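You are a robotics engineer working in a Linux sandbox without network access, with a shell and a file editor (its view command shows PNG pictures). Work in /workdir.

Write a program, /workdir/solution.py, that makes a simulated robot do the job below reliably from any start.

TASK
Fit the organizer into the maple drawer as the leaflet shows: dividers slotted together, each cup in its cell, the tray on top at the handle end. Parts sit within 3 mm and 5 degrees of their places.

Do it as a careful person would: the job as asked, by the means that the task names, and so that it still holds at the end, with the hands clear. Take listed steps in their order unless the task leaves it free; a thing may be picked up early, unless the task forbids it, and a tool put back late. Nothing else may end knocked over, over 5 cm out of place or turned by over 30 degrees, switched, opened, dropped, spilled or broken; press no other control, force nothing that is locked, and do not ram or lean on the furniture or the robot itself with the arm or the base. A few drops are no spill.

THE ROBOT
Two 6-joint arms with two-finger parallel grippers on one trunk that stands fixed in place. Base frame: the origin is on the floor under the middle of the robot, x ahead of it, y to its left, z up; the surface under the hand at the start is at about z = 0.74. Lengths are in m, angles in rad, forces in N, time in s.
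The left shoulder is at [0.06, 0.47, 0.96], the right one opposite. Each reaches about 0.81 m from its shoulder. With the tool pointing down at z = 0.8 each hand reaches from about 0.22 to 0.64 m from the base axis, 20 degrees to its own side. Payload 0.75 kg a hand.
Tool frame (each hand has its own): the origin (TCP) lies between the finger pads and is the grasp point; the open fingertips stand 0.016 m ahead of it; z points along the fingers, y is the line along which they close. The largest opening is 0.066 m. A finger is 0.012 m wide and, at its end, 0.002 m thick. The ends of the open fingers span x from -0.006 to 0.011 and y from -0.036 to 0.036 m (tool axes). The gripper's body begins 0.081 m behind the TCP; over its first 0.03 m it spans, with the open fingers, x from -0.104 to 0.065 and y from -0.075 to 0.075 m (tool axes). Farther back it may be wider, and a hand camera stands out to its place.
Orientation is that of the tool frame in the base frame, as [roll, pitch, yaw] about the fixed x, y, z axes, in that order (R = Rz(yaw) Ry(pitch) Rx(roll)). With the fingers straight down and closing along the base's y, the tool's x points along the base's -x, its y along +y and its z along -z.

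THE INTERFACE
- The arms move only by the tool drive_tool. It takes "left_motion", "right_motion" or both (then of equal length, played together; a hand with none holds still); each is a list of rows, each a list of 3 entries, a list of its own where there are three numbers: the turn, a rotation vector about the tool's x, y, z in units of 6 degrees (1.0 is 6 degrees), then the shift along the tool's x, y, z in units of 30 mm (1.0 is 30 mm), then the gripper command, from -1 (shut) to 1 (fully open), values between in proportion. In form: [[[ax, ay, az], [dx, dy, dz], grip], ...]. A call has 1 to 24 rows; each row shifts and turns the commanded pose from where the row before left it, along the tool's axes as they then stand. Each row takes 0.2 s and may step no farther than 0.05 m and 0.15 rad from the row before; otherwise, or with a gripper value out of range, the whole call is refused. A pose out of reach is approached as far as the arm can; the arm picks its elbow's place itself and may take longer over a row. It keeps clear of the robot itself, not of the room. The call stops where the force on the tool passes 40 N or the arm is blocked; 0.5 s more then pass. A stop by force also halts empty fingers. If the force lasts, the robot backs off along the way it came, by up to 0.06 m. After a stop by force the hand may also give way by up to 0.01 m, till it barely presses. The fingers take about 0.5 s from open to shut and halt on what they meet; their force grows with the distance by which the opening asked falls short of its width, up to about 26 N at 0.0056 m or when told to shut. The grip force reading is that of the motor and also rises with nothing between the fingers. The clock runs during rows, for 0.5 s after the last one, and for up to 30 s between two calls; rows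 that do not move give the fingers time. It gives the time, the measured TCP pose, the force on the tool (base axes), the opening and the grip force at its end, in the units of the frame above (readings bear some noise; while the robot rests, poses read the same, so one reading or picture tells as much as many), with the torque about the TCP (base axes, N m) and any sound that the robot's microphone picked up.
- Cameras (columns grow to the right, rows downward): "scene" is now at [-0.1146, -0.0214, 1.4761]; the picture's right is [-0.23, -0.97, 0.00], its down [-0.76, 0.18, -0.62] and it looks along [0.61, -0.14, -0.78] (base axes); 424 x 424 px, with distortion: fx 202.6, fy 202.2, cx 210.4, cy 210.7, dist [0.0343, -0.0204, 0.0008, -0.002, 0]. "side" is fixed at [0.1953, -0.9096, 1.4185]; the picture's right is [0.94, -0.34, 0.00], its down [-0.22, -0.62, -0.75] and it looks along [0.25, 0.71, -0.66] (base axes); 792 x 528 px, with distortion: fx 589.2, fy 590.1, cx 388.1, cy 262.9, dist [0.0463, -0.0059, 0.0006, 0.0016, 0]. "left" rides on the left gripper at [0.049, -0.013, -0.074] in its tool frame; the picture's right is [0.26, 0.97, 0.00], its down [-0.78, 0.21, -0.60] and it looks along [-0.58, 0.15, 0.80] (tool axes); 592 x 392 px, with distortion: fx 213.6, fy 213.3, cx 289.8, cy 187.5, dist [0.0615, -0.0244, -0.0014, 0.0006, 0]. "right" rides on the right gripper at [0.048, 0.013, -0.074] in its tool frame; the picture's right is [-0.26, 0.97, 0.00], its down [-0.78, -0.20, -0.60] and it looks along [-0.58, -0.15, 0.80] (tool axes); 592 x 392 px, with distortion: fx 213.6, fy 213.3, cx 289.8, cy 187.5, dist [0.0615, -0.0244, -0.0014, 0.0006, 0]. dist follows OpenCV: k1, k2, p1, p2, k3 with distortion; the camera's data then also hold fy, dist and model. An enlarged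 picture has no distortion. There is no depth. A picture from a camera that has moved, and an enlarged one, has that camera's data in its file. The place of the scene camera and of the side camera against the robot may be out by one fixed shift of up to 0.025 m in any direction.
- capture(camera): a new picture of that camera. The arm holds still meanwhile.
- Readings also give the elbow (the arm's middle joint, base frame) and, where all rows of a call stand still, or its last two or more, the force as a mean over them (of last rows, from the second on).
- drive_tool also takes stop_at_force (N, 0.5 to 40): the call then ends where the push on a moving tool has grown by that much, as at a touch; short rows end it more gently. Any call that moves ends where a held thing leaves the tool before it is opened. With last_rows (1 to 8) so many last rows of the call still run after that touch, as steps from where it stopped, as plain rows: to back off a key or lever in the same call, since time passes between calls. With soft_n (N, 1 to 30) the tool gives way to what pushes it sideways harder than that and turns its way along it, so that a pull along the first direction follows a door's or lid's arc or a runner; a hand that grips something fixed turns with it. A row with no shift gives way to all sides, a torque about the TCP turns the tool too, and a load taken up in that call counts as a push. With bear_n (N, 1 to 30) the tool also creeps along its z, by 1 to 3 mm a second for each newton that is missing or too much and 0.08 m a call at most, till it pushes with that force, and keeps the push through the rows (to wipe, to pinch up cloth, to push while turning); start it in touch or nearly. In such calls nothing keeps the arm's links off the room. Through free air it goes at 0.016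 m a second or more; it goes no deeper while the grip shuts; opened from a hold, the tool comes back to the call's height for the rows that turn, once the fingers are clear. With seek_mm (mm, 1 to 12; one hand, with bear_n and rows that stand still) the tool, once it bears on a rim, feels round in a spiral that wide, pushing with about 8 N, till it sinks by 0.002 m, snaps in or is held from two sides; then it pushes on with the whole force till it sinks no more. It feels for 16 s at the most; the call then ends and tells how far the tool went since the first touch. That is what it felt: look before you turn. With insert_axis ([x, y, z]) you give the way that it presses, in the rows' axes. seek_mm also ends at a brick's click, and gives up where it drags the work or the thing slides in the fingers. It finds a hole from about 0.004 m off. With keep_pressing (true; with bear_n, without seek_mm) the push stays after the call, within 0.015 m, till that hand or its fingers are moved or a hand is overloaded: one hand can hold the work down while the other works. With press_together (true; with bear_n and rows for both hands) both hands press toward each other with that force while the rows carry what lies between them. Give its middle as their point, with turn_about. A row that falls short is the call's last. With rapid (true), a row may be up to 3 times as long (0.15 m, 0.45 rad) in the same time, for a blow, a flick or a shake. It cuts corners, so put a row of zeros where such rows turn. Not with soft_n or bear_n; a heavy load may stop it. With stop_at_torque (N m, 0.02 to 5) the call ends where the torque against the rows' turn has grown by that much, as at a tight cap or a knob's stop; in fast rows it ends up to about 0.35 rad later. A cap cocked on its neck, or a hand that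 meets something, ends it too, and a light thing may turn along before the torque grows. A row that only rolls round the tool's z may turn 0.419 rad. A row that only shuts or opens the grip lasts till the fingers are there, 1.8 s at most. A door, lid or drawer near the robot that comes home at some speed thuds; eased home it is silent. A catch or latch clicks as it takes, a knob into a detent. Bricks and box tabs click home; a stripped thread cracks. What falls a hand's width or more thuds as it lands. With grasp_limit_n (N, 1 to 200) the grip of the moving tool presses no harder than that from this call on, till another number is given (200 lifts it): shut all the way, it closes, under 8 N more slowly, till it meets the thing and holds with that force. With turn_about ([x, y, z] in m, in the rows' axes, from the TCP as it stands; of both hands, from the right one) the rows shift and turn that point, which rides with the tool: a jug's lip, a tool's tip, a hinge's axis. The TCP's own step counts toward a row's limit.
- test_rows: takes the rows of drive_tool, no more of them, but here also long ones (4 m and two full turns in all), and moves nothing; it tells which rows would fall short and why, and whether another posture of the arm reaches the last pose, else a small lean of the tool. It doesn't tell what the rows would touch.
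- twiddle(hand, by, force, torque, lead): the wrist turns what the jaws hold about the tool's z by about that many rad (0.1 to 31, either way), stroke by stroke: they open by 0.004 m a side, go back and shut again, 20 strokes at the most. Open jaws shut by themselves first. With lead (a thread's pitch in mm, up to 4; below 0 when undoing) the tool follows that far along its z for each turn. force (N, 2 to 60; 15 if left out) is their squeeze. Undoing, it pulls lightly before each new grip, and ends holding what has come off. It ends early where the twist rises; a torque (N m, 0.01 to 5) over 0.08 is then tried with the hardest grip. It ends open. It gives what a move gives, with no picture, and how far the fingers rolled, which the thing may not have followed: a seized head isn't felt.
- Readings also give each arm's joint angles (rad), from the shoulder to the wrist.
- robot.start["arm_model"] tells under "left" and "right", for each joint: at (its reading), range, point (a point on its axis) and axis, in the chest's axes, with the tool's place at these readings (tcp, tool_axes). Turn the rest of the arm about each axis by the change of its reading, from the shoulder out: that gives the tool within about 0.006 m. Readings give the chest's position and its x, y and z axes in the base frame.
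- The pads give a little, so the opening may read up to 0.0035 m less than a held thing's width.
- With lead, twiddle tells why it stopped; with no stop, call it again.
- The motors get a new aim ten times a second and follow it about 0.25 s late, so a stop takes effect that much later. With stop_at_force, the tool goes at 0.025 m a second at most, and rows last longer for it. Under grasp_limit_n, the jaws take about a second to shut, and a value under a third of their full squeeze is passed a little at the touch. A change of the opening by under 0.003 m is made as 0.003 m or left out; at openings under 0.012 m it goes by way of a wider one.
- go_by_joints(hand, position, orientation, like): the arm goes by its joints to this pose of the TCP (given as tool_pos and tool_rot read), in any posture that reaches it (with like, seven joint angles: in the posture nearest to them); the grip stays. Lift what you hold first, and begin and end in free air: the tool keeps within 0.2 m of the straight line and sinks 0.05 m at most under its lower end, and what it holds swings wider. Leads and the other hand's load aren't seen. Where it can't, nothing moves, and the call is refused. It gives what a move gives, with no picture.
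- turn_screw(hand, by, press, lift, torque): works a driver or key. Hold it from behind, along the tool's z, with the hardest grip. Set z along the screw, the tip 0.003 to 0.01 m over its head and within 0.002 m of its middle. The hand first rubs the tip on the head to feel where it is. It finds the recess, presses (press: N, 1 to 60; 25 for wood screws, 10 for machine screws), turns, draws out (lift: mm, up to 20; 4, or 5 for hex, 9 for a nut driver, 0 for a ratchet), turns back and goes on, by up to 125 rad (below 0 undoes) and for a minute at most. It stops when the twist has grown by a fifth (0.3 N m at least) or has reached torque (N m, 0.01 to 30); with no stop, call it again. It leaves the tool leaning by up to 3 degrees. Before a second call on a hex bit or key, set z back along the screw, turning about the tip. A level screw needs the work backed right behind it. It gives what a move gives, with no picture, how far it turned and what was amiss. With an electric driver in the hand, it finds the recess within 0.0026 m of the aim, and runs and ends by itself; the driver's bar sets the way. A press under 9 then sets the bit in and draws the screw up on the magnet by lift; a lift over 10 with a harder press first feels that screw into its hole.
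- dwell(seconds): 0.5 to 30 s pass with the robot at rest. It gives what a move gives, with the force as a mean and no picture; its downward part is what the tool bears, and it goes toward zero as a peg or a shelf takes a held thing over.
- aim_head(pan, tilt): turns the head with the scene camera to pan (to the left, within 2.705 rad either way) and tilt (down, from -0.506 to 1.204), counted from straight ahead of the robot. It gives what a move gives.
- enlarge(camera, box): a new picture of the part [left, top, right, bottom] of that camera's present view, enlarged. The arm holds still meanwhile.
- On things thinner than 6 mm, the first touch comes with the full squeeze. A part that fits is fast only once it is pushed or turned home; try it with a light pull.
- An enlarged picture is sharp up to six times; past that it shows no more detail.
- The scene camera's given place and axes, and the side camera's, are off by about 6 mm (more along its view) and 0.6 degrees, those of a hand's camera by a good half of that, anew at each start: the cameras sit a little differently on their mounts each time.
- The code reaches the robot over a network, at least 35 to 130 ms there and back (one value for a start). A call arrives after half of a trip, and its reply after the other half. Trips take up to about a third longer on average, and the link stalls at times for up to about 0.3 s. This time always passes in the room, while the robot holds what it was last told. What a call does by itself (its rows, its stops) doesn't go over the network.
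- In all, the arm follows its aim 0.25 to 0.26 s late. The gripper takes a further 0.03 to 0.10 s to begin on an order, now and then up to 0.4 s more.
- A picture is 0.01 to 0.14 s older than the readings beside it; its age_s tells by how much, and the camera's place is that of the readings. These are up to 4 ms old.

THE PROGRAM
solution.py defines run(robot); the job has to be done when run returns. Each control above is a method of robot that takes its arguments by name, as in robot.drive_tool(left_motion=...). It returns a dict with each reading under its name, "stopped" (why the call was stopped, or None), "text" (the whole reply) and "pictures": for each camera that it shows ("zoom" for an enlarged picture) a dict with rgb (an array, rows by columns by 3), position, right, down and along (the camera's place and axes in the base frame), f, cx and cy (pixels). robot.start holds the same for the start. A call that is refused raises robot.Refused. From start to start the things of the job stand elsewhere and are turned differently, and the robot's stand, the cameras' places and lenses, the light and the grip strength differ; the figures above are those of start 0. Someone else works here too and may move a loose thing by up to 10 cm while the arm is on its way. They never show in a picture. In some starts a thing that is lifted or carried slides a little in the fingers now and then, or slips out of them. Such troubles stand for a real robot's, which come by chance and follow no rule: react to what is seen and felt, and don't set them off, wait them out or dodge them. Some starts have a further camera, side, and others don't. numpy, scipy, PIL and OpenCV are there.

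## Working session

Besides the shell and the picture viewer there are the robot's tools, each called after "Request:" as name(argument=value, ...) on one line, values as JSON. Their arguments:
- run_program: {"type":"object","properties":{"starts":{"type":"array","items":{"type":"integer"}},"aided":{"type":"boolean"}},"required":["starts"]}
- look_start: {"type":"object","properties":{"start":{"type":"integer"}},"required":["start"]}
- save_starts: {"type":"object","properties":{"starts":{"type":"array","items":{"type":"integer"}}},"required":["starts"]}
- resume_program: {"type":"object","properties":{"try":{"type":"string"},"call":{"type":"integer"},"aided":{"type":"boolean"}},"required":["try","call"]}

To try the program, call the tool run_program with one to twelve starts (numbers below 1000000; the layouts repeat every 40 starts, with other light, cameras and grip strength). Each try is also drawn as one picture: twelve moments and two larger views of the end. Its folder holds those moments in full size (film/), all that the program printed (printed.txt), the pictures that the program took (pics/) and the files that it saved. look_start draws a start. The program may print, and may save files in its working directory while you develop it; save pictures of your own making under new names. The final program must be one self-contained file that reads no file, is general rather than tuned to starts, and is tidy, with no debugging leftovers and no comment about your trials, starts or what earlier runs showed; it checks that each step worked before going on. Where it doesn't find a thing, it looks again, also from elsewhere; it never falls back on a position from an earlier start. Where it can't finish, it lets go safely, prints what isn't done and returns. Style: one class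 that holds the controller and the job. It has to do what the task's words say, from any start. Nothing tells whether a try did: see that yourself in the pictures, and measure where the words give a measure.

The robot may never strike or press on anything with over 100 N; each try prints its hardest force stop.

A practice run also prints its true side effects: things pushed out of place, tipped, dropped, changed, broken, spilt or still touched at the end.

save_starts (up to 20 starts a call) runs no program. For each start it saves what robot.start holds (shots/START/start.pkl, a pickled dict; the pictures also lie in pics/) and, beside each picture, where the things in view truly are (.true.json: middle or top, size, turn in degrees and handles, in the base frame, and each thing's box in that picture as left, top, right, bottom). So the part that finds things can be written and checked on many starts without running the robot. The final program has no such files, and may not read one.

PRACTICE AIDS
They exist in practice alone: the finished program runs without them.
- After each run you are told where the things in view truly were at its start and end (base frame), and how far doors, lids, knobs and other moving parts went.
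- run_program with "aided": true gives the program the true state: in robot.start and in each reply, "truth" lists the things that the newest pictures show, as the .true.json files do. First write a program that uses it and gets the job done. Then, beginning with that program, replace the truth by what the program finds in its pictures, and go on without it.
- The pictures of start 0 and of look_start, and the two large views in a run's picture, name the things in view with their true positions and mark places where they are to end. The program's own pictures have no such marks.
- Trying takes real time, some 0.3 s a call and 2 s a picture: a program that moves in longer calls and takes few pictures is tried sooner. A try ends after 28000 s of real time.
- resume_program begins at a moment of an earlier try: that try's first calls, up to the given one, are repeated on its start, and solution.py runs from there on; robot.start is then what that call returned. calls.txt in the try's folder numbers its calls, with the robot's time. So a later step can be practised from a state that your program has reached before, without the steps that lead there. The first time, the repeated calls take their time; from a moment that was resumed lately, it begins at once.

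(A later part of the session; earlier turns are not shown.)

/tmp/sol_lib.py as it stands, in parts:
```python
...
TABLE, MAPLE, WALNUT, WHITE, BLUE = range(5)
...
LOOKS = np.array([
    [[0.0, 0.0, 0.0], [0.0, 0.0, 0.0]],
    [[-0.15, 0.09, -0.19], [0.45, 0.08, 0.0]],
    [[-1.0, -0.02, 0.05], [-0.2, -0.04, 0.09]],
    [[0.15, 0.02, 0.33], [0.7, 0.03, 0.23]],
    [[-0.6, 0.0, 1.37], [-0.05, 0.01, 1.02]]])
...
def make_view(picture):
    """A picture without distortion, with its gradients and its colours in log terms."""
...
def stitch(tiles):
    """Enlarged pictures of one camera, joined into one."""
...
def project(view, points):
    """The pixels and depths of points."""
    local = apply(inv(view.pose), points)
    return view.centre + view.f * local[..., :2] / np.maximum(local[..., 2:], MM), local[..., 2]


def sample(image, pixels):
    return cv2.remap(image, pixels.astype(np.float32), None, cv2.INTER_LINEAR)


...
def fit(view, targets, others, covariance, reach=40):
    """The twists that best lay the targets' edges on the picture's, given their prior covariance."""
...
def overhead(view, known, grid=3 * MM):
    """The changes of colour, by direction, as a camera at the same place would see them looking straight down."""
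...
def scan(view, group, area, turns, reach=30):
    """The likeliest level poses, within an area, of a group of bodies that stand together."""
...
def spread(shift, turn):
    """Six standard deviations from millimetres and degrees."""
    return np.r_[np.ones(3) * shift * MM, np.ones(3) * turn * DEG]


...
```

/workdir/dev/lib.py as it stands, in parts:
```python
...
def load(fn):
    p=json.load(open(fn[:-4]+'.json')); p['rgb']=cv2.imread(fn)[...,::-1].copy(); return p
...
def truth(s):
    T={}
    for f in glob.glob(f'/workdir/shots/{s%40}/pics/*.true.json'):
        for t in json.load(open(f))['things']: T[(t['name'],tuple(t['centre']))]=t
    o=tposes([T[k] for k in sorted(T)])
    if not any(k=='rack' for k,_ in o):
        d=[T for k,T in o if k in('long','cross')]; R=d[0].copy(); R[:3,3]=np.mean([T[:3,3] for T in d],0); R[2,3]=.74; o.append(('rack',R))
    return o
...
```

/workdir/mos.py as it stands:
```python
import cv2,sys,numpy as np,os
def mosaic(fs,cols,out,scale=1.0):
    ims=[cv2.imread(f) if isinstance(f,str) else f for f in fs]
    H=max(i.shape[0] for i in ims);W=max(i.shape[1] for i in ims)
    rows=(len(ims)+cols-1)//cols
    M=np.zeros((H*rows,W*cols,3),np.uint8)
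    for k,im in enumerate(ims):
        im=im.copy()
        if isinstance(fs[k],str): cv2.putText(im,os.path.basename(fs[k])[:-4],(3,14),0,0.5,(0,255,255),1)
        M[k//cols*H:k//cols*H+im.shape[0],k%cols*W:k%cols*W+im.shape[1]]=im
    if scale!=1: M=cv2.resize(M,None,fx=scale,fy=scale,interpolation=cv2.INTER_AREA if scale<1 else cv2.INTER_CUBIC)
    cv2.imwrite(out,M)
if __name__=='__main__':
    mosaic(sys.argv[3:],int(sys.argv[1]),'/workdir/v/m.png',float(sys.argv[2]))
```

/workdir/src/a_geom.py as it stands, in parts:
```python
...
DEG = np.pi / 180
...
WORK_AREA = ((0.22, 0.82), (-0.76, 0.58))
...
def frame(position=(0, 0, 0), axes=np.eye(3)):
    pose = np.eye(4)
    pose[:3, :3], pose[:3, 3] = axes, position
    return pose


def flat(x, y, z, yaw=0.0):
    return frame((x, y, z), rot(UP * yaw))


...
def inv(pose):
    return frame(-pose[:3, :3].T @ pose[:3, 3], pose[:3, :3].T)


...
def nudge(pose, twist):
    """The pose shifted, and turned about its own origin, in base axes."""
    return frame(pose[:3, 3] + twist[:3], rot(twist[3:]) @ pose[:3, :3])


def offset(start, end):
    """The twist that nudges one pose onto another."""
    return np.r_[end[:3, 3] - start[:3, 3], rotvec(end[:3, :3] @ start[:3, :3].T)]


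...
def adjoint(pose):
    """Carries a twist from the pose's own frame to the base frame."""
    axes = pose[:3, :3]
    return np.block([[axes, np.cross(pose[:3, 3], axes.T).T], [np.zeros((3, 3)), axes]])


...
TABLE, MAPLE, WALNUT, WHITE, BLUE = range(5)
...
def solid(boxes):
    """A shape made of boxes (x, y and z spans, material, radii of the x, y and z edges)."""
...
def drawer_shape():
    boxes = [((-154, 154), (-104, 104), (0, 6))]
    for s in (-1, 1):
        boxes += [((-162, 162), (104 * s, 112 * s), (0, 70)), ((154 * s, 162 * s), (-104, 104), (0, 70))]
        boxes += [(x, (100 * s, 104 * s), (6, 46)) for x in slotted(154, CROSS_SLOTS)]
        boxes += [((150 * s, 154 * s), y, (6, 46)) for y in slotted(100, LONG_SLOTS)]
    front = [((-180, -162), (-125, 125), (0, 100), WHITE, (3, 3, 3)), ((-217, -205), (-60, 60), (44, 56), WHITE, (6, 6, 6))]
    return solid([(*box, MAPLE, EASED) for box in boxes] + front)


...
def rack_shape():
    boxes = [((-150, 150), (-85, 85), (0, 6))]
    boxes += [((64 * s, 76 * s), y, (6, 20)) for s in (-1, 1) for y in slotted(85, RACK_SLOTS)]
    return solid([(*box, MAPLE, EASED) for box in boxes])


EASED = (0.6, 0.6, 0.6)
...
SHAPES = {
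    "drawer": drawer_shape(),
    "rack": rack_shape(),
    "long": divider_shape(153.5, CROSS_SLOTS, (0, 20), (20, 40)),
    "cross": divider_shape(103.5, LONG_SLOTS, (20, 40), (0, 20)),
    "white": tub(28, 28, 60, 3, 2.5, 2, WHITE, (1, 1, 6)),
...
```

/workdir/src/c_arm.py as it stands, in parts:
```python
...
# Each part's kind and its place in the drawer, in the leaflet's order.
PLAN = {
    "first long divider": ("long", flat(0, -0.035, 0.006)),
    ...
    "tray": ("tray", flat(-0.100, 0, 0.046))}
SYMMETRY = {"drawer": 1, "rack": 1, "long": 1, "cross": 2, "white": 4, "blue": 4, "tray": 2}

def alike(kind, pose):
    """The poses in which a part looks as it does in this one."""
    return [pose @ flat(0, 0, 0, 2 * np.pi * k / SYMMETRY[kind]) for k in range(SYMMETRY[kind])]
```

```bash
cd /workdir && python - <<'E'
s=open('src/a_geom.py').read()
s=s.replace("boxes = [((-154, 154), (-104, 104), (0, 6))]","boxes = [((-154, 154), (-104, 104), (0, 8))]")
s=s.replace("(100 * s, 104 * s), (6, 46))","(100 * s, 104 * s), (8, 48))").replace("y, (6, 46)) for y","y, (8, 48)) for y")
s=s.replace('''    "rack": rack_shape(),
''','''    "rack": rack_shape(),
    "board": solid([((-150, 150), (-85, 85), (0, 6), MAPLE, EASED)]),
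''')
open('src/a_geom.py','w').write(s)
s=open('src/c_arm.py').read()
a=s.index('PLAN = {'); s=s[:a]+s[a:].replace('0.006','0.008').replace('0.046','0.048').replace('"rack": 1,','"rack": 1, "board": 2,')
open('src/c_arm.py','w').write(s)
E
cd dev && cat > t21.py <<'E'
from lib import *
runs=[(f'010_start{s}',s,(7,8,9)) for s in (0,2,4,13,14,19,28,37)]+[('011_start4',4,(8,9,10))]
ims=[]
for d,s,ks in runs:
    p=stitch([load(f'/workdir/runs/{d}/pics/{k:03d}_zoom.png') for k in ks]); v=make_view(p); tr=dict(truth(s))
    # place camera by the drawer's true pose
    G=adjoint(frame(-tr['drawer'][:3,3]))@adjoint(v.pose)
    for it in range(2):
        r=fit(v,[(SHAPES['drawer'],tr['drawer'])],[],G@np.diag(np.square([.018]*3+[.008]*3))@G.T); v.pose=tr['drawer']@inv(nudge(tr['drawer'],r.twist))@v.pose
    known=[(SHAPES[k],tr[k]) for k in ('drawer','rack')]; B=[]
    print(d,r.share)
    for k,area,step in (('board',((.3,.7),(-.6,-.2)),3),('blue',WORK_AREA,10),('white',WORK_AREA,10),('tray',WORK_AREA,4)):
        o=overhead(v,known); t0=time.time()
        b=scan(o,[(SHAPES[k],flat(0,0,0 if k=='board' else .004))],area,np.arange(0,360/SYMMETRY[k],step)*DEG)
        def err(T):
            if k=='board': return str(np.round(T[:2,3],2))
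            e=min((offset(A,T) for A in alike(k,tr[k])),key=lambda e:abs(e[5])); return f"({e[0]*1e3:.0f},{e[1]*1e3:.0f},{e[5]/DEG:.0f})"
        print('  ',k,round(time.time()-t0,1),' '.join(f"{sc:.2f}{err(T)}" for sc,T in b[:5]))
        if k=='board': B=[(SHAPES[k],b[0][1])]
        else:
            for oth in ([],B):
                r=fit(v,[(SHAPES[k],tr[k])],known+oth,np.diag(spread(3,4)**2)); print('      true fit',r.share,r.count,round(r.score),end='')
            print(); known.append((SHAPES[k],tr[k]))
E
python t21.py
```

```text
010_start0 [0.922]
   board 0.8 0.54[ 0.47 -0.5 ] 0.43[ 0.4  -0.57] 0.36[ 0.39 -0.5 ] 0.30[ 0.47 -0.51] 0.28[ 0.33 -0.29]
   blue 0.7 0.86(4,0,3) 0.80(1,0,33) 0.77(4,0,-17) 0.76(1,0,43) 0.57(164,597,-37)
      true fit [0.778] [18] 19      true fit [0.667] [15] 14
   white 0.7 0.45(7,-2,6) 0.41(404,631,6) 0.41(342,778,26) 0.40(424,797,-24) 0.39(370,620,-4)
      true fit [0.912] [34] 32      true fit [0.821] [28] 25
   tray 2.4 0.71(-2,4,-2) 0.48(51,6,-2) 0.45(387,843,-26) 0.38(-142,943,-2) 0.34(276,279,-78)
      true fit [0.863] [102] 63      true fit [0.864] [88] 53
010_start2 [0.884]
   board 1.4 0.66[ 0.54 -0.36] 0.47[ 0.54 -0.36] 0.43[ 0.48 -0.42] 0.42[ 0.36 -0.37] 0.40[ 0.43 -0.3 ]
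   blue 0.4 0.78(6,1,8) 0.75(6,-2,-12) 0.75(6,-2,28) 0.74(0,-4,-42) 0.72(9,1,-22)
      true fit [0.917] [12] 12Traceback (most recent call last):
  File "/workdir/dev/t21.py", line 22, in <module>
    r=fit(v,[(SHAPES[k],tr[k])],known+oth,np.diag(spread(3,4)**2)); print('      true fit',r.share,r.count,round(r.score),end='')
                                                                                           ^^^^^^^
AttributeError: 'NoneType' object has no attribute 'share'
```

```bash
cd /workdir/dev && cat > t22.py <<'E'
from lib import *
runs=[(f'010_start{s}',s,(7,8,9)) for s in (0,2,4,13,14,19,28,37)]
ims=[]
for d,s,ks in runs:
    p=stitch([load(f'/workdir/runs/{d}/pics/{k:03d}_zoom.png') for k in ks]); v=make_view(p)
    pts=np.array(list(product(np.linspace(.35,.75,30),np.linspace(-.6,.45,60),[.74])))
    tab=np.median(sample(v.look,project(v,pts)[0][None])[0],0); L=cv2.GaussianBlur(v.look,(0,0),1)-tab
    im=(v.rgb[...,::-1]*.5).astype(np.uint8)
    for m,col in ((WHITE,(0,255,255)),(BLUE,(255,0,255))):
        near=(np.abs(L[...,1:]-LOOKS[m,:,1:].mean(0))<np.array([.1,.1+.3*LOOKS[m,0,2]])).all(2)
        im[near]=col
    ims.append(im); print(tab)
mosaic(ims,2,'/workdir/v/m.png',0.6)
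E
python t22.py
```

```text
[ 4.729  0.331 -2.681]
[ 4.761  0.325 -2.644]
[ 4.679  0.294 -2.663]
[ 4.879  0.309 -2.795]
[ 4.667  0.301 -2.329]
[ 4.975  0.309 -2.672]
[ 4.864  0.321 -2.733]
[ 4.653  0.253 -2.661]
```

View /workdir/v/m.png

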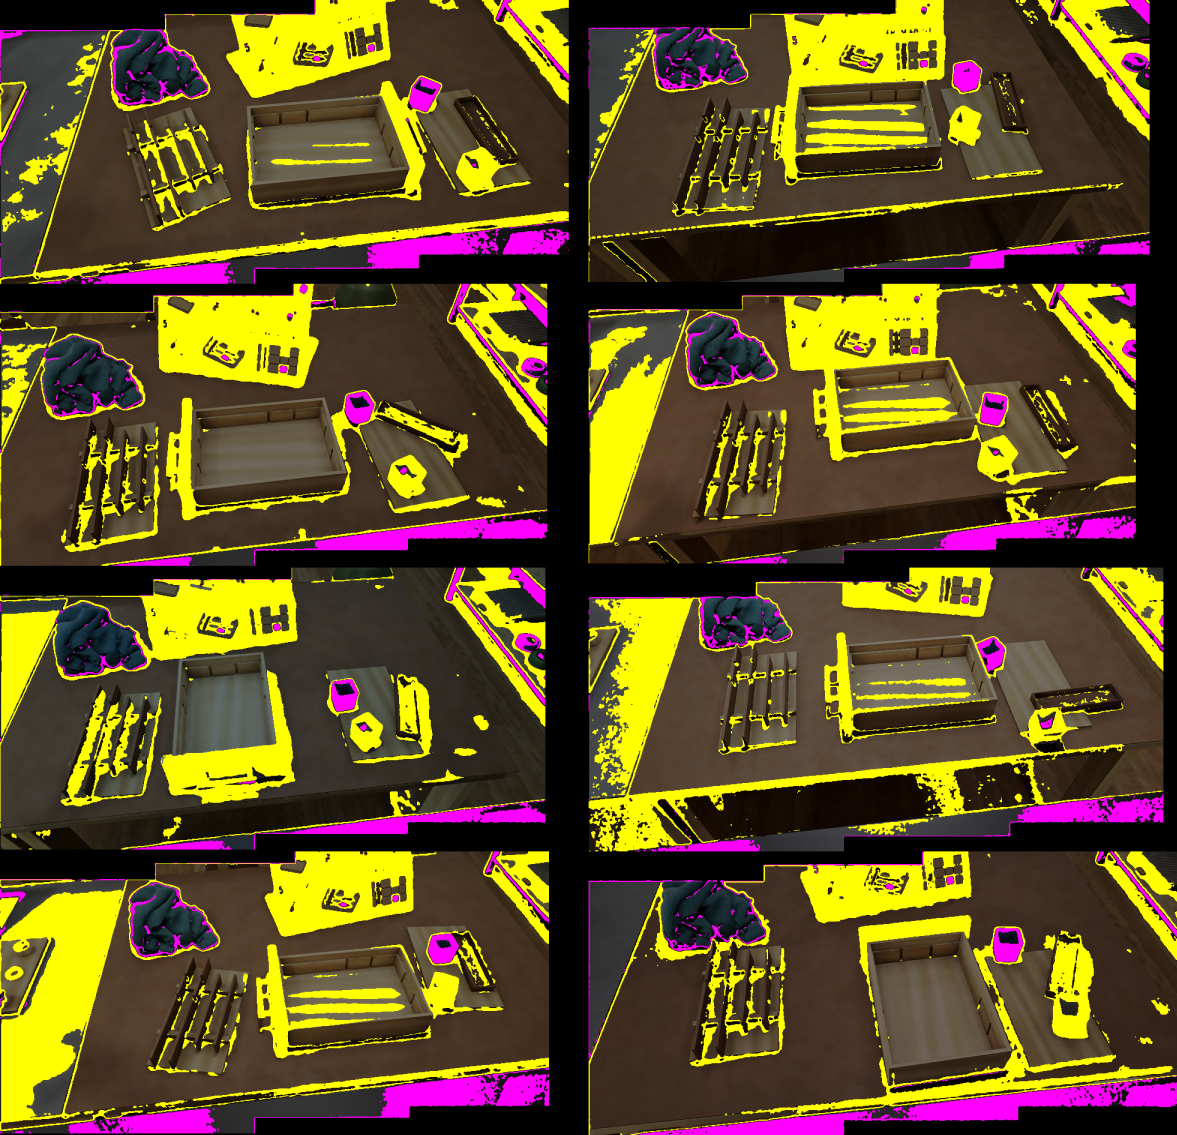

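```bash
cd /workdir && ls -la . src dev && cat build.sh && wc -l src/* && cat src/a_geom.py
```

```text
.:
total 156
drwxr-xr-x 10 agent agent  4096 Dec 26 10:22 .
drwxr-xr-x 22 root  root   4096 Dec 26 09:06 ..
drwxr-xr-x  2 agent agent  4096 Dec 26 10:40 __pycache__
-rw-r--r--  1 agent agent  4128 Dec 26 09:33 base.py
-rwxr-xr-x  1 agent agent   199 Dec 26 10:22 build.sh
drwxr-xr-x  2 agent agent  4096 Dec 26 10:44 dev
-rw-r--r--  1 agent agent  1702 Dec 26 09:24 e1.py
-rw-r--r--  1 agent agent  1177 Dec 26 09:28 e2.py
-rw-r--r--  1 agent agent  1681 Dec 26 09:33 e3.py
-rw-r--r--  1 agent agent  2334 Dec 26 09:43 e4.py
-rw-r--r--  1 agent agent  1861 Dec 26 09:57 e5.py
-rwxr-xr-x  1 agent agent    41 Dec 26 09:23 mk.sh
-rw-r--r--  1 agent agent   751 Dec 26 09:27 mos.py
drwxr-xr-x  2 agent agent  4096 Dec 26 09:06 pics
-rw-r--r--  1 agent agent  1358 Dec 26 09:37 reach.py
-rw-r--r--  1 agent agent  2332 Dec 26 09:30 rect.py
drwxr-xr-x 20 agent agent  4096 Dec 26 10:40 runs
drwxr-xr-x 42 agent agent  4096 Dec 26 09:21 shots
-rw-r--r--  1 agent agent 61654 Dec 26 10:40 solution.py
drwxr-xr-x  2 agent agent  4096 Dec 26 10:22 src
drwxr-xr-x  3 agent agent  4096 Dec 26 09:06 start0
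-rw-r--r--  1 agent agent   566 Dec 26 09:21 summ.py
drwxr-xr-x  2 agent agent  4096 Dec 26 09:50 v

dev:
total 664
drwxr-xr-x  2 agent agent   4096 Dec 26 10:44 .
drwxr-xr-x 10 agent agent   4096 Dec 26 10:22 ..
-rw-r--r--  1 agent agent 555580 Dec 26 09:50 cal.pkl
-rw-r--r--  1 agent agent   3173 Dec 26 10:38 lib.py
-rw-r--r--  1 agent agent   2292 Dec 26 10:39 replay.py
-rw-r--r--  1 agent agent    844 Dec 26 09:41 t1.py
-rw-r--r--  1 agent agent   1489 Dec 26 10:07 t10.py
-rw-r--r--  1 agent agent   1505 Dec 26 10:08 t11.py
-rw-r--r--  1 agent agent   1013 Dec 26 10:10 t12.py
-rw-r--r--  1 agent agent    435 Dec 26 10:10 t13.py
-rw-r--r--  1 agent agent    950 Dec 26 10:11 t14.py
-rw-r--r--  1 agent agent   2191 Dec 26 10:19 t15.py
-rw-r--r--  1 agent agent    408 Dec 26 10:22 t16.py
-rw-r--r--  1 agent agent    684 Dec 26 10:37 t17.py
-rw-r--r--  1 agent agent   1375 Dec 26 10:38 t18.py
-rw-r--r--  1 agent agent   1387 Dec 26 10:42 t19.py
-rw-r--r--  1 agent agent   1761 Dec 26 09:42 t2.py
-rw-r--r--  1 agent agent   1563 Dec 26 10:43 t20.py
-rw-r--r--  1 agent agent   1499 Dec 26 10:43 t21.py
-rw-r--r--  1 agent agent    684 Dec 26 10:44 t22.py
-rw-r--r--  1 agent agent    294 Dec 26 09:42 t3.py
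-rw-r--r--  1 agent agent   1301 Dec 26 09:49 t4.py
-rw-r--r--  1 agent agent   2126 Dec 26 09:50 t5.py
-rw-r--r--  1 agent agent   1565 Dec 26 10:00 t6.py
-rw-r--r--  1 agent agent   1468 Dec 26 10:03 t7.py
-rw-r--r--  1 agent agent   1200 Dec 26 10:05 t8.py
-rw-r--r--  1 agent agent    680 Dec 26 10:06 t9.py
-rw-r--r--  1 agent agent    510 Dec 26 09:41 util.py
-rw-r--r--  1 agent agent  10356 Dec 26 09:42 vis.py

src:
total 84
drwxr-xr-x  2 agent agent  4096 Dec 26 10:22 .
drwxr-xr-x 10 agent agent  4096 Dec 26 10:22 ..
-rw-r--r--  1 agent agent  6944 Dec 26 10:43 a_geom.py
-rw-r--r--  1 agent agent 11568 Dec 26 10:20 b_vision.py
-rw-r--r--  1 agent agent  3218 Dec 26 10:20 b_wsearch.py
-rw-r--r--  1 agent agent  9547 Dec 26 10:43 c_arm.py
-rw-r--r--  1 agent agent 17131 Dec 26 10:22 d_robot.py
-rw-r--r--  1 agent agent 11447 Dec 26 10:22 e_job.py
-rw-r--r--  1 agent agent  6440 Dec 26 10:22 z_dev.py
#!/bin/bash
# build.sh [final]
cd /workdir
if [ "$1" = final ]; then cat src/[a-y]_*.py > solution.py; else cat src/[a-z]_*.py > solution.py; fi
python -m py_compile solution.py && wc -l solution.py
  175 src/a_geom.py
  202 src/b_vision.py
   45 src/b_wsearch.py
  184 src/c_arm.py
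  314 src/d_robot.py
  203 src/e_job.py
   91 src/z_dev.py
 1214 total
"""Fit the organizer into the maple drawer: dividers, cups, then the tray.

The parts are known by their drawings. Their edges are matched in the pictures,
and one Kalman filter keeps their poses together with the errors of the cameras
and of the arms' joints. Every step is planned on that estimate and then checked.
"""
from itertools import product
from types import SimpleNamespace as Record

import cv2
import numpy as np
from scipy.spatial import cKDTree
from scipy.spatial.transform import Rotation

MM = 1e-3
DEG = np.pi / 180
UP = np.array([0.0, 0.0, 1.0])
HANDS = ("left", "right")
TABLE_Z = 0.74
WORK_AREA = ((0.22, 0.82), (-0.76, 0.58))


# ---------------------------------------------------------------- rigid motions

def rot(vector):
    return Rotation.from_rotvec(vector).as_matrix()


def rotvec(matrix):
    return Rotation.from_matrix(matrix).as_rotvec()


def frame(position=(0, 0, 0), axes=np.eye(3)):
    pose = np.eye(4)
    pose[:3, :3], pose[:3, 3] = axes, position
    return pose


def flat(x, y, z, yaw=0.0):
    return frame((x, y, z), rot(UP * yaw))


def level(pose):
    """The nearest pose that lies flat on the table."""
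    return flat(*pose[:2, 3], TABLE_Z, np.arctan2(pose[1, 0], pose[0, 0]))


def inv(pose):
    return frame(-pose[:3, :3].T @ pose[:3, 3], pose[:3, :3].T)


def apply(pose, points):
    """Points carried by a pose, or by each of a stack of poses."""
    shift = pose[:3, 3] if pose.ndim == 2 else pose[..., None, :3, 3]
    return np.asarray(points) @ np.swapaxes(pose[..., :3, :3], -1, -2) + shift


def nudge(pose, twist):
    """The pose shifted, and turned about its own origin, in base axes."""
    return frame(pose[:3, 3] + twist[:3], rot(twist[3:]) @ pose[:3, :3])


def offset(start, end):
    """The twist that nudges one pose onto another."""
    return np.r_[end[:3, 3] - start[:3, 3], rotvec(end[:3, :3] @ start[:3, :3].T)]


def lifted(pose, height):
    return frame(UP * height) @ pose


def adjoint(pose):
    """Carries a twist from the pose's own frame to the base frame."""
    axes = pose[:3, :3]
    return np.block([[axes, np.cross(pose[:3, 3], axes.T).T], [np.zeros((3, 3)), axes]])


def eased(count):
    """Shares of a way, one for each of so many rows, with a soft start and end."""
    share = np.arange(1, count + 1) / count
    return share - 0.7 * np.sin(2 * np.pi * share) / (2 * np.pi)


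def curve(start, middle, end, shares):
    """Points on the parabola through three points."""
    shares = shares[:, None]
    return start + shares * (end - start) + 4 * shares * (1 - shares) * (middle - (start + end) / 2)


# ---------------------------------------------------------------- the parts' drawings (mm)

TABLE, MAPLE, WALNUT, WHITE, BLUE = range(5)
# Brightness, yellowness and blueness of each material's side and top, against the table's.
LOOKS = np.array([
    [[0.0, 0.0, 0.0], [0.0, 0.0, 0.0]],
    [[-0.15, 0.09, -0.19], [0.45, 0.08, 0.0]],
    [[-1.0, -0.02, 0.05], [-0.2, -0.04, 0.09]],
    [[0.15, 0.02, 0.33], [0.7, 0.03, 0.23]],
    [[-0.6, 0.0, 1.37], [-0.05, 0.01, 1.02]]])
LOOK_SPREAD = np.array([0.45, 0.07, 0.3])


def solid(boxes):
    """A shape made of boxes (x, y and z spans, material, radii of the x, y and z edges)."""
    spans = np.array([box[:3] for box in boxes], float) * MM
    low, high = spans.min(2), spans.max(2)
    edges = []
    for lo, hi, box in zip(low, high, boxes):
        for a, one, two in product(range(3), (-1, 1), (-1, 1)):
            along, b, c = np.roll(np.eye(3), -a, 0)
            b, c = b * one, c * two
            corner = np.where(b + c > 0, hi, lo) * (1 - along)
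            points = corner + np.arange(lo[a] + 1.5 * MM, hi[a] - 1.4 * MM, MM)[:, None] * along
            probes = points[:, None, None] + 0.2 * MM * np.array([b + c, b - c, c - b, -b - c])[:, None]
            filled = ((probes > low) & (probes < high)).all(3).any(2).sum(1)
            trim = max(box[4][:a] + box[4][a + 1:]) * MM
            keep = (filled % 2 == 1) & (points[:, a] > low[:, a].min() + trim) & (points[:, a] < high[:, a].max() - trim)
            rest = np.tile(np.r_[along, b, c, len(edges)], (len(points), 1))
            edges.append(np.c_[points, rest, (filled == 1) * box[4][a] * MM][keep])
    edges = np.vstack(edges)
    return Record(low=low, high=high, material=np.array([box[3] for box in boxes]), boxes=boxes,
                  points=edges[:, :3], along=edges[:, 3:6], faces=edges[:, 6:12].reshape(-1, 2, 3),
                  edge=edges[:, 12].astype(int), taper=np.zeros((len(edges), 3)), radius=edges[:, 13],
                  corners=np.array(list(product(*zip(low.min(0), high.max(0))))))


def slotted(half, slots):
    """The spans that slots of 7 mm leave of a length."""
    ends = [-half] + [slot + side for slot in slots for side in (-3.5, 3.5)] + [half]
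    return list(zip(ends[::2], ends[1::2]))


def tub(a, b, height, wall, floor, draft, material, radii):
    """An open box whose sides stand in by `draft` at the foot."""
    boxes = [((wall - a, a - wall), (wall - b, b - wall), (0, floor))]
    for s in (-1, 1):
        boxes += [((-a, a), (s * b, s * (b - wall)), (0, height)),
                  ((s * a, s * (a - wall)), (wall - b, b - wall), (0, height))]
    shape = solid([(*box, material, radii) for box in boxes])
    shape.taper = draft * (1 - shape.points[:, 2:] / (height * MM)) / [a, b, np.inf]
    return shape


def drawer_shape():
    boxes = [((-154, 154), (-104, 104), (0, 8))]
    for s in (-1, 1):
        boxes += [((-162, 162), (104 * s, 112 * s), (0, 70)), ((154 * s, 162 * s), (-104, 104), (0, 70))]
        boxes += [(x, (100 * s, 104 * s), (8, 48)) for x in slotted(154, CROSS_SLOTS)]
        boxes += [((150 * s, 154 * s), y, (8, 48)) for y in slotted(100, LONG_SLOTS)]
    front = [((-180, -162), (-125, 125), (0, 100), WHITE, (3, 3, 3)), ((-217, -205), (-60, 60), (44, 56), WHITE, (6, 6, 6))]
    return solid([(*box, MAPLE, EASED) for box in boxes] + front)


def divider_shape(half, slots, whole, notched):
    boxes = [((-half, half), (-3, 3), whole)] + [(x, (-3, 3), notched) for x in slotted(half, slots)]
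    return solid([(*box, WALNUT, EASED) for box in boxes])


def rack_shape():
    boxes = [((-150, 150), (-85, 85), (0, 6))]
    boxes += [((64 * s, 76 * s), y, (6, 20)) for s in (-1, 1) for y in slotted(85, RACK_SLOTS)]
    return solid([(*box, MAPLE, EASED) for box in boxes])


EASED = (0.6, 0.6, 0.6)
LONG_SLOTS, CROSS_SLOTS, RACK_SLOTS = (-35, 35), (20, 85), (-63, -21, 21, 63)
SHAPES = {
    "drawer": drawer_shape(),
    "rack": rack_shape(),
    "board": solid([((-150, 150), (-85, 85), (0, 6), MAPLE, EASED)]),
    "long": divider_shape(153.5, CROSS_SLOTS, (0, 20), (20, 40)),
    "cross": divider_shape(103.5, LONG_SLOTS, (20, 40), (0, 20)),
    "white": tub(28, 28, 60, 3, 2.5, 2, WHITE, (1, 1, 6)),
    "blue": tub(28, 28, 60, 3, 2.5, 2, BLUE, (1, 1, 6)),
    "tray": tub(28, 103, 22, 4, 4.5, 0, WALNUT, (1.3, 1.3, 2))}
```

```bash
cd /workdir && cat src/b_vision.py src/b_wsearch.py
```

```text
# ---------------------------------------------------------------- pictures

CONFIRMED = 0.45  # the share of a thing's edges that a picture must show


def camera_pose(picture):
    return frame(picture["position"], rot(rotvec(np.array([picture["right"], picture["down"], picture["along"]], float).T)))


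def make_view(picture):
    """A picture without distortion, with its gradients and its colours in log terms."""
    rgb, f = np.ascontiguousarray(picture["rgb"]), picture["f"]
    free = np.ones(rgb.shape[:2], np.uint8)
    if "dist" in picture:
        lens, ideal = (np.array([[f, 0, picture["cx"]], [0, fy, picture["cy"]], [0, 0, 1]]) for fy in (picture["fy"], f))
        maps = cv2.initUndistortRectifyMap(lens, np.array(picture["dist"], float), None, ideal, rgb.shape[1::-1], cv2.CV_32FC1)
        rgb = cv2.remap(rgb, *maps, cv2.INTER_CUBIC, borderMode=cv2.BORDER_REPLICATE)
        free = cv2.erode(cv2.remap(free, *maps, cv2.INTER_NEAREST), np.ones((3, 3)))
    smooth = cv2.GaussianBlur(rgb.astype(np.float32), (0, 0), 0.8)
    red, green, blue = np.log(smooth + 8).transpose(2, 0, 1)
    bright = (red + green + blue) / 3
    # Shade warms every colour; the terms in `bright` take that out.
    look = np.dstack([bright, green - (red + blue) / 2 + 0.06 * bright, blue - red - 0.45 * bright])
    return Record(rgb=rgb, f=f, centre=np.array([picture["cx"], picture["cy"]]), free=free, pose=camera_pose(picture),
                  gx=cv2.Sobel(smooth, -1, 1, 0) / 8, gy=cv2.Sobel(smooth, -1, 0, 1) / 8, look=look)


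def stitch(tiles):
    """Enlarged pictures of one camera, joined into one."""
    f = np.mean([tile["f"] for tile in tiles])
    centres = np.array([[tile["cx"], tile["cy"]] for tile in tiles])
    centre = centres.max(0)
    size = (centre - centres.min(0) + tiles[0]["rgb"].shape[1::-1]).astype(int)
    rgb = np.zeros((size[1], size[0], 3), np.uint8)
    for tile, own in zip(tiles, centres):
        scale = f / tile["f"]
        cv2.warpAffine(np.ascontiguousarray(tile["rgb"]), np.c_[np.eye(2) * scale, centre - scale * own],
                       tuple(size.tolist()), rgb, cv2.INTER_LINEAR, cv2.BORDER_TRANSPARENT)
    return dict(tiles[0], rgb=rgb, f=f, cx=centre[0], cy=centre[1])


def project(view, points):
    """The pixels and depths of points."""
    local = apply(inv(view.pose), points)
    return view.centre + view.f * local[..., :2] / np.maximum(local[..., 2:], MM), local[..., 2]


def sample(image, pixels):
    return cv2.remap(image, pixels.astype(np.float32), None, cv2.INTER_LINEAR)


def cast(view, pixels, bodies, shrink=0.0):
    """What the pixels would show: depth, material, face and whether that face looks up."""
    rays = np.c_[(pixels - view.centre) / view.f, np.ones(len(pixels))] @ view.pose[:3, :3].T
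    every = np.arange(len(rays))
    depth, material = np.full(len(rays), 9.0), np.full(len(rays), TABLE)
    face, top = np.full(len(rays), -1), np.ones(len(rays), int)
    for k, (shape, pose) in enumerate(bodies):
        eye, way = apply(inv(pose), view.pose[:3, 3]), (rays @ pose[:3, :3])[:, None] + 1e-12
        ends = (shape.low + shrink - eye) / way, (shape.high - shrink - eye) / way
        entry = np.minimum(*ends)
        reach = entry.max(2)
        reach[(reach > np.maximum(*ends).min(2)) | (reach < 0)] = np.inf
        box = reach.argmin(1)
        hit = reach[every, box] < depth
        axis = entry[every, box].argmax(1)[hit]
        depth[hit], material[hit] = reach[every, box][hit], shape.material[box[hit]]
        face[hit], top[hit] = 3 * k + axis, np.abs(pose[2, axis]) > 0.7
    return depth, material, face, top


def pick(record, keep):
    return Record(**{name: values[keep] for name, values in vars(record).items()})


def spaced(view, points, along, gap):
    """Those points of straight edges that lie in the free part of a view, some pixels apart."""
    pixel, depth = project(view, points)
    tangent = project(view, points + along * MM)[0] - pixel
    step = np.linalg.norm(tangent, axis=1) + 1e-9
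    keep = (depth > 0.03) & (pixel > 4).all(1) & (pixel < np.array(view.free.shape[::-1]) - 5).all(1)
    keep[keep] = view.free[pixel[keep, 1].astype(int), pixel[keep, 0].astype(int)]
    keep &= np.diff(np.cumsum(step * keep) // gap, prepend=-1) > 0
    return pick(Record(index=np.arange(len(points)), point=points, pixel=pixel, depth=depth,
                       normal=tangent[:, ::-1] * [-1, 1] / step[:, None]), keep)


def outline(view, targets, others, gap=8, clean=True):
    """The visible edges of the targets, each with the change of colour expected across it."""
    bodies, parts = targets + others, []
    for k, (shape, pose) in enumerate(targets):
        e = spaced(view, apply(pose, shape.points), shape.along @ pose[:3, :3].T, gap)
        e = pick(e, cast(view, e.pixel, bodies, 0.05 * MM)[0] > e.depth - 0.1 * MM)
        across = np.vstack([e.pixel + side * e.normal for side in (-2, -0.3, 0.3, 2)])
        depth, material, face, top = (values.reshape(4, -1) for values in cast(view, across, bodies))
        jumps = np.diff(depth, axis=0)
        jump = np.sign(jumps[1]) * (np.abs(jumps[1]) > np.abs(jumps[::2]).max(0) + 2 * MM)
        e.change = LOOKS[material[3], top[3]] - LOOKS[material[0], top[0]]
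        e.change[:, 0] -= 0.4 * jump * ~e.change.any(1)
        keep = e.change.any(1)
        if clean:
            keep &= (face[0] == face[1]) & (face[2] == face[3]) & (material[0] == material[1]) & (material[2] == material[3])
        # A rounded edge shows where the line of sight grazes it, or else at its middle.
        faces, radius = shape.faces[e.index] @ pose[:3, :3].T, shape.radius[e.index]
        facing = np.einsum("nfi,ni->nf", faces, view.pose[:3, 3] - e.point)
        grazed = facing.prod(1) < 0
        share = np.where(grazed[:, None], np.abs(facing[:, ::-1]), 1.0)
        share /= np.linalg.norm(share, axis=1, keepdims=True)
        e.point = apply(pose, (shape.points * (1 - shape.taper))[e.index]) + np.einsum("n,nf,nfi->ni", radius, share - 1, faces)
        e.pixel = project(view, e.point)[0]
        e.body, e.edge = np.full(len(keep), k), shape.edge[e.index] + 1000 * k
        parts.append(pick(e, keep & (grazed | (radius < 2.5 * MM))))
    return Record(**{name: np.concatenate([vars(part)[name] for part in parts]) for name in vars(parts[0])})


def agreement(seen, expected):
    """How well a change of colour agrees with the expected one, from -1 to 1."""
    seen, expected = seen / LOOK_SPREAD, expected / LOOK_SPREAD
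    return (seen * expected).sum(-1) / np.sqrt(((seen ** 2).sum(-1) + 0.01) * ((expected ** 2).sum(-1) + 0.25))


def edges_near(view, e, reach, keep):
    """For each edge point, the likeliest edges across it in the picture: distances and weights."""
    steps = np.arange(-reach - 3, reach + 4)
    normal, tangent = e.normal[:, None], e.normal[:, None, ::-1] * [1, -1]
    line = e.pixel[:, None] + steps[:, None] * normal
    gx, gy, look, free = (np.mean([sample(image, line + side * tangent) for side in (-3, -1, 1, 3)], 0)
                          for image in (view.gx, view.gy, view.look, view.free.astype(np.float32)))
    across, along = (np.linalg.norm(gx * way[..., :1] + gy * way[..., 1:], axis=2) for way in (normal, tangent))
    before, here, after = across[:, 2:-4], across[:, 3:-3], across[:, 4:-2]
    peak = (here > before) & (here >= after) & (free[:, 1:-5] > 0.99) & (free[:, 5:-1] > 0.99)
    distance = steps[3:-3] + peak * 0.5 * (before - after) / np.minimum(before - 2 * here + after, -1e-6)
    colour = agreement(look[:, 5:-1] - look[:, 1:-5], e.change[:, None])
    weight = (peak * here ** 2 / (here ** 2 + 12) * np.exp(-0.5 * (along[:, 3:-3] / (0.25 * here + 0.7)) ** 2)
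              / (1 + np.exp(0.6 - 6 * colour)))
    best = np.argsort(-weight, 1)[:, :keep]
    return np.take_along_axis(distance, best, 1), np.take_along_axis(weight, best, 1)


def match(view, e, poses, root, state, limit, starts):
    """Slides edge points onto the picture's edges, from several starts, within `limit` pixels.

    The twists of the poses are root @ state, and the state is a priori a unit normal."""
    count = len(e.point)
    pull = np.c_[e.normal * view.f, -(e.normal * (e.pixel - view.centre)).sum(1)] / e.depth[:, None] @ view.pose[:3, :3].T
    slope = np.zeros((count, len(poses), 6))
    slope[np.arange(count), e.body] = np.c_[pull, np.cross(e.point - np.array(poses)[e.body, :3, 3], pull)]
    slope = slope.reshape(count, -1)
    gain, unit = slope @ root, np.eye(len(state))
    spread = np.percentile(np.linalg.norm(gain, axis=1), 80)
    wide = min(spread, limit)
    distance, weight = edges_near(view, e, int(np.clip(3 * wide + 3, 5, 70)), 6 if wide > 6 else 3)
    _, edge, size = np.unique(e.edge, return_inverse=True, return_counts=True)
    share = size[edge] ** -0.5
    moves = np.random.default_rng(0).normal(size=(starts if wide > 1.2 else 1, len(state))) * wide / spread
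    moves[0] = 0
    for blur in np.maximum(max(0.35 * wide, 1.0) * 0.75 ** np.arange(13), 0.9):
        miss = distance - (moves @ gain.T)[..., None]
        odds = weight * np.exp(-0.5 * (miss / blur) ** 2)
        trust = share / (odds.sum(2) + 0.1) / blur ** 2
        curve = (gain.T * (odds.sum(2) * trust)[:, None]) @ gain + unit
        push = ((odds * miss).sum(2) * trust) @ gain - state - moves
        moves = moves + 1.3 * np.linalg.solve(curve, push[..., None])[..., 0]
    score = np.log1p(odds.max(2) / 0.1) @ share - 0.5 * ((state + moves) ** 2).sum(1)
    results = []
    for k in np.argsort(-score):
        if all(np.abs(gain @ (state + moves[k] - other.state)).mean() > 1.5 for other in results):
            chosen = np.arange(count), odds[k].argmax(1)
            good = odds[k][chosen] / (odds[k][chosen] + 0.1)
            # The points of one edge share their errors, so each edge counts as two readings.
            trust = good / (0.16 + np.bincount(edge, good)[edge] / 2 * (0.06 + (0.2 * MM * view.f / e.depth) ** 2))
            found = state + np.linalg.solve(gain.T * trust @ gain + unit, gain.T * trust @ distance[chosen] - state)
            results.append(Record(state=found, score=score[k], information=slope.T * trust @ slope, edges=e, good=good > 0.6,
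                                  miss=distance[chosen]))
        if len(results) == 3:
            break
    return results


def fit(view, targets, others, covariance, reach=40):
    """The twists that best lay the targets' edges on the picture's, given their prior covariance."""
    values, vectors = np.linalg.eigh(covariance)
    root = vectors * np.sqrt(np.maximum(values, 1e-14))
    beam = [Record(state=np.zeros(len(root)))]
    for limit, starts, keep in ((reach, 64, 3), (min(reach, 5), 16, 2), (1.5, 1, 1), (1.0, 1, 1)):
        results = []
        for guess in beam:
            moved = [(shape, nudge(pose, twist)) for (shape, pose), twist in zip(targets, (root @ guess.state).reshape(-1, 6))]
            e = outline(view, moved, others)
            if len(e.point) >= 8:
                results += match(view, e, [pose for _, pose in moved], root, guess.state, limit, starts)
        if not results:
            return None
        results.sort(key=lambda result: -result.score)
        beam = [result for result in results[:keep] if result.score > 0.7 * results[0].score] or results[:1]
    best = beam[0]
    best.twist = root @ best.state
    best.count = np.bincount(best.edges.body, minlength=len(targets))
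    best.share = np.bincount(best.edges.body, best.good, len(targets)) / np.maximum(best.count, 1)
    return best


def overhead(view, known, grid=3 * MM):
    """The changes of colour, by direction, as a camera at the same place would see them looking straight down."""
    eye, axes = view.pose[:3, 3], np.array([[0, -1, 0], [-1, 0, 0], [0, 0, -1.0]])
    (near, far), (right, left) = np.array(WORK_AREA) + [-0.3, 0.4]
    above = Record(pose=frame(eye, axes), f=(eye[2] - TABLE_Z) / grid, centre=np.array([left - eye[1], far - eye[0]]) / grid)
    above.free = np.ones((int((far - near) / grid), int((left - right) / grid)), np.uint8)
    pixels = np.dstack(np.indices(above.free.shape)[::-1])
    source = project(view, eye + np.dstack([(pixels - above.centre) / above.f, above.free]) @ axes)[0]
    look = cv2.GaussianBlur(sample(cv2.GaussianBlur(view.look, (0, 0), 0.6), source), (0, 0), 0.7)
    free = cv2.erode(sample(view.free * (view.rgb.max(2) > 0), source), np.ones((5, 5)))
    for shape, pose in known:
        cv2.fillConvexPoly(free, cv2.convexHull(project(above, apply(pose, shape.points))[0].astype(np.int32)), 0)
    steps = [1.5 * np.array([np.cos(turn), np.sin(turn)]) for turn in np.arange(16) * np.pi / 8]
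    changes = np.array([sample(look, pixels + step) - sample(look, pixels - step) for step in steps]) / LOOK_SPREAD.astype(np.float32)
    above.changes = changes * free[..., None] / np.sqrt((changes ** 2).sum(3, keepdims=True) + 0.15)
    return above


def scan(view, group, area, turns, reach=30):
    """The likeliest level poses, within an area, of a group of bodies that stand together."""
    windows = np.lib.stride_tricks.sliding_window_view(view.changes, (2 * reach + 1,) * 2, (1, 2))
    height = np.mean([apply(pose, shape.corners)[:, 2].max() for shape, pose in group])
    grid = (view.pose[2, 3] - TABLE_Z - 0.7 * height) / view.f
    span = 2 * reach * grid
    cells = [(low + high + span * np.arange(1 - count, count, 2)) / 2 for low, high in area for count in [np.ceil((high - low) / span)]]
    found = []
    for x, y, yaws in product(*cells, np.array_split(turns, max(int(np.ptp(turns) / 0.35), 1))):
        middle = flat(x, y, TABLE_Z, yaws.mean())
        e = outline(view, [(shape, middle @ pose) for shape, pose in group], [], 3, clean=False)
        e = pick(e, slice(None, None, len(e.point) // 150 + 1))
        change = e.change / LOOK_SPREAD
        change = (change / np.sqrt((change ** 2).sum(1, keepdims=True) + 0.25)).astype(np.float32)
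        for yaw in yaws:
            u, v = np.round(project(view, apply(flat(x, y, TABLE_Z, yaw) @ inv(middle), e.point))[0].T).astype(int) - reach
            way = np.round((np.arctan2(*e.normal.T[::-1]) - yaw + yaws.mean()) * 8 / np.pi).astype(int) % 16
            score = np.tensordot(change, windows[way, v.clip(0, windows.shape[1] - 1), u.clip(0, windows.shape[2] - 1)], 2)
            row, column = np.unravel_index(score.argmax(), score.shape)
            found.append((score.max() / len(change), flat(x - (row - reach) * grid, y - (column - reach) * grid, TABLE_Z, yaw)))
    best = []
    for score, pose in sorted(found, key=lambda entry: -entry[0])[:60]:
        if all(np.abs(offset(pose, other) / [0.02, 0.02, 1, 1, 1, 0.3]).max() > 1 for _, other in best):
            best.append((score, pose))
    return best
```

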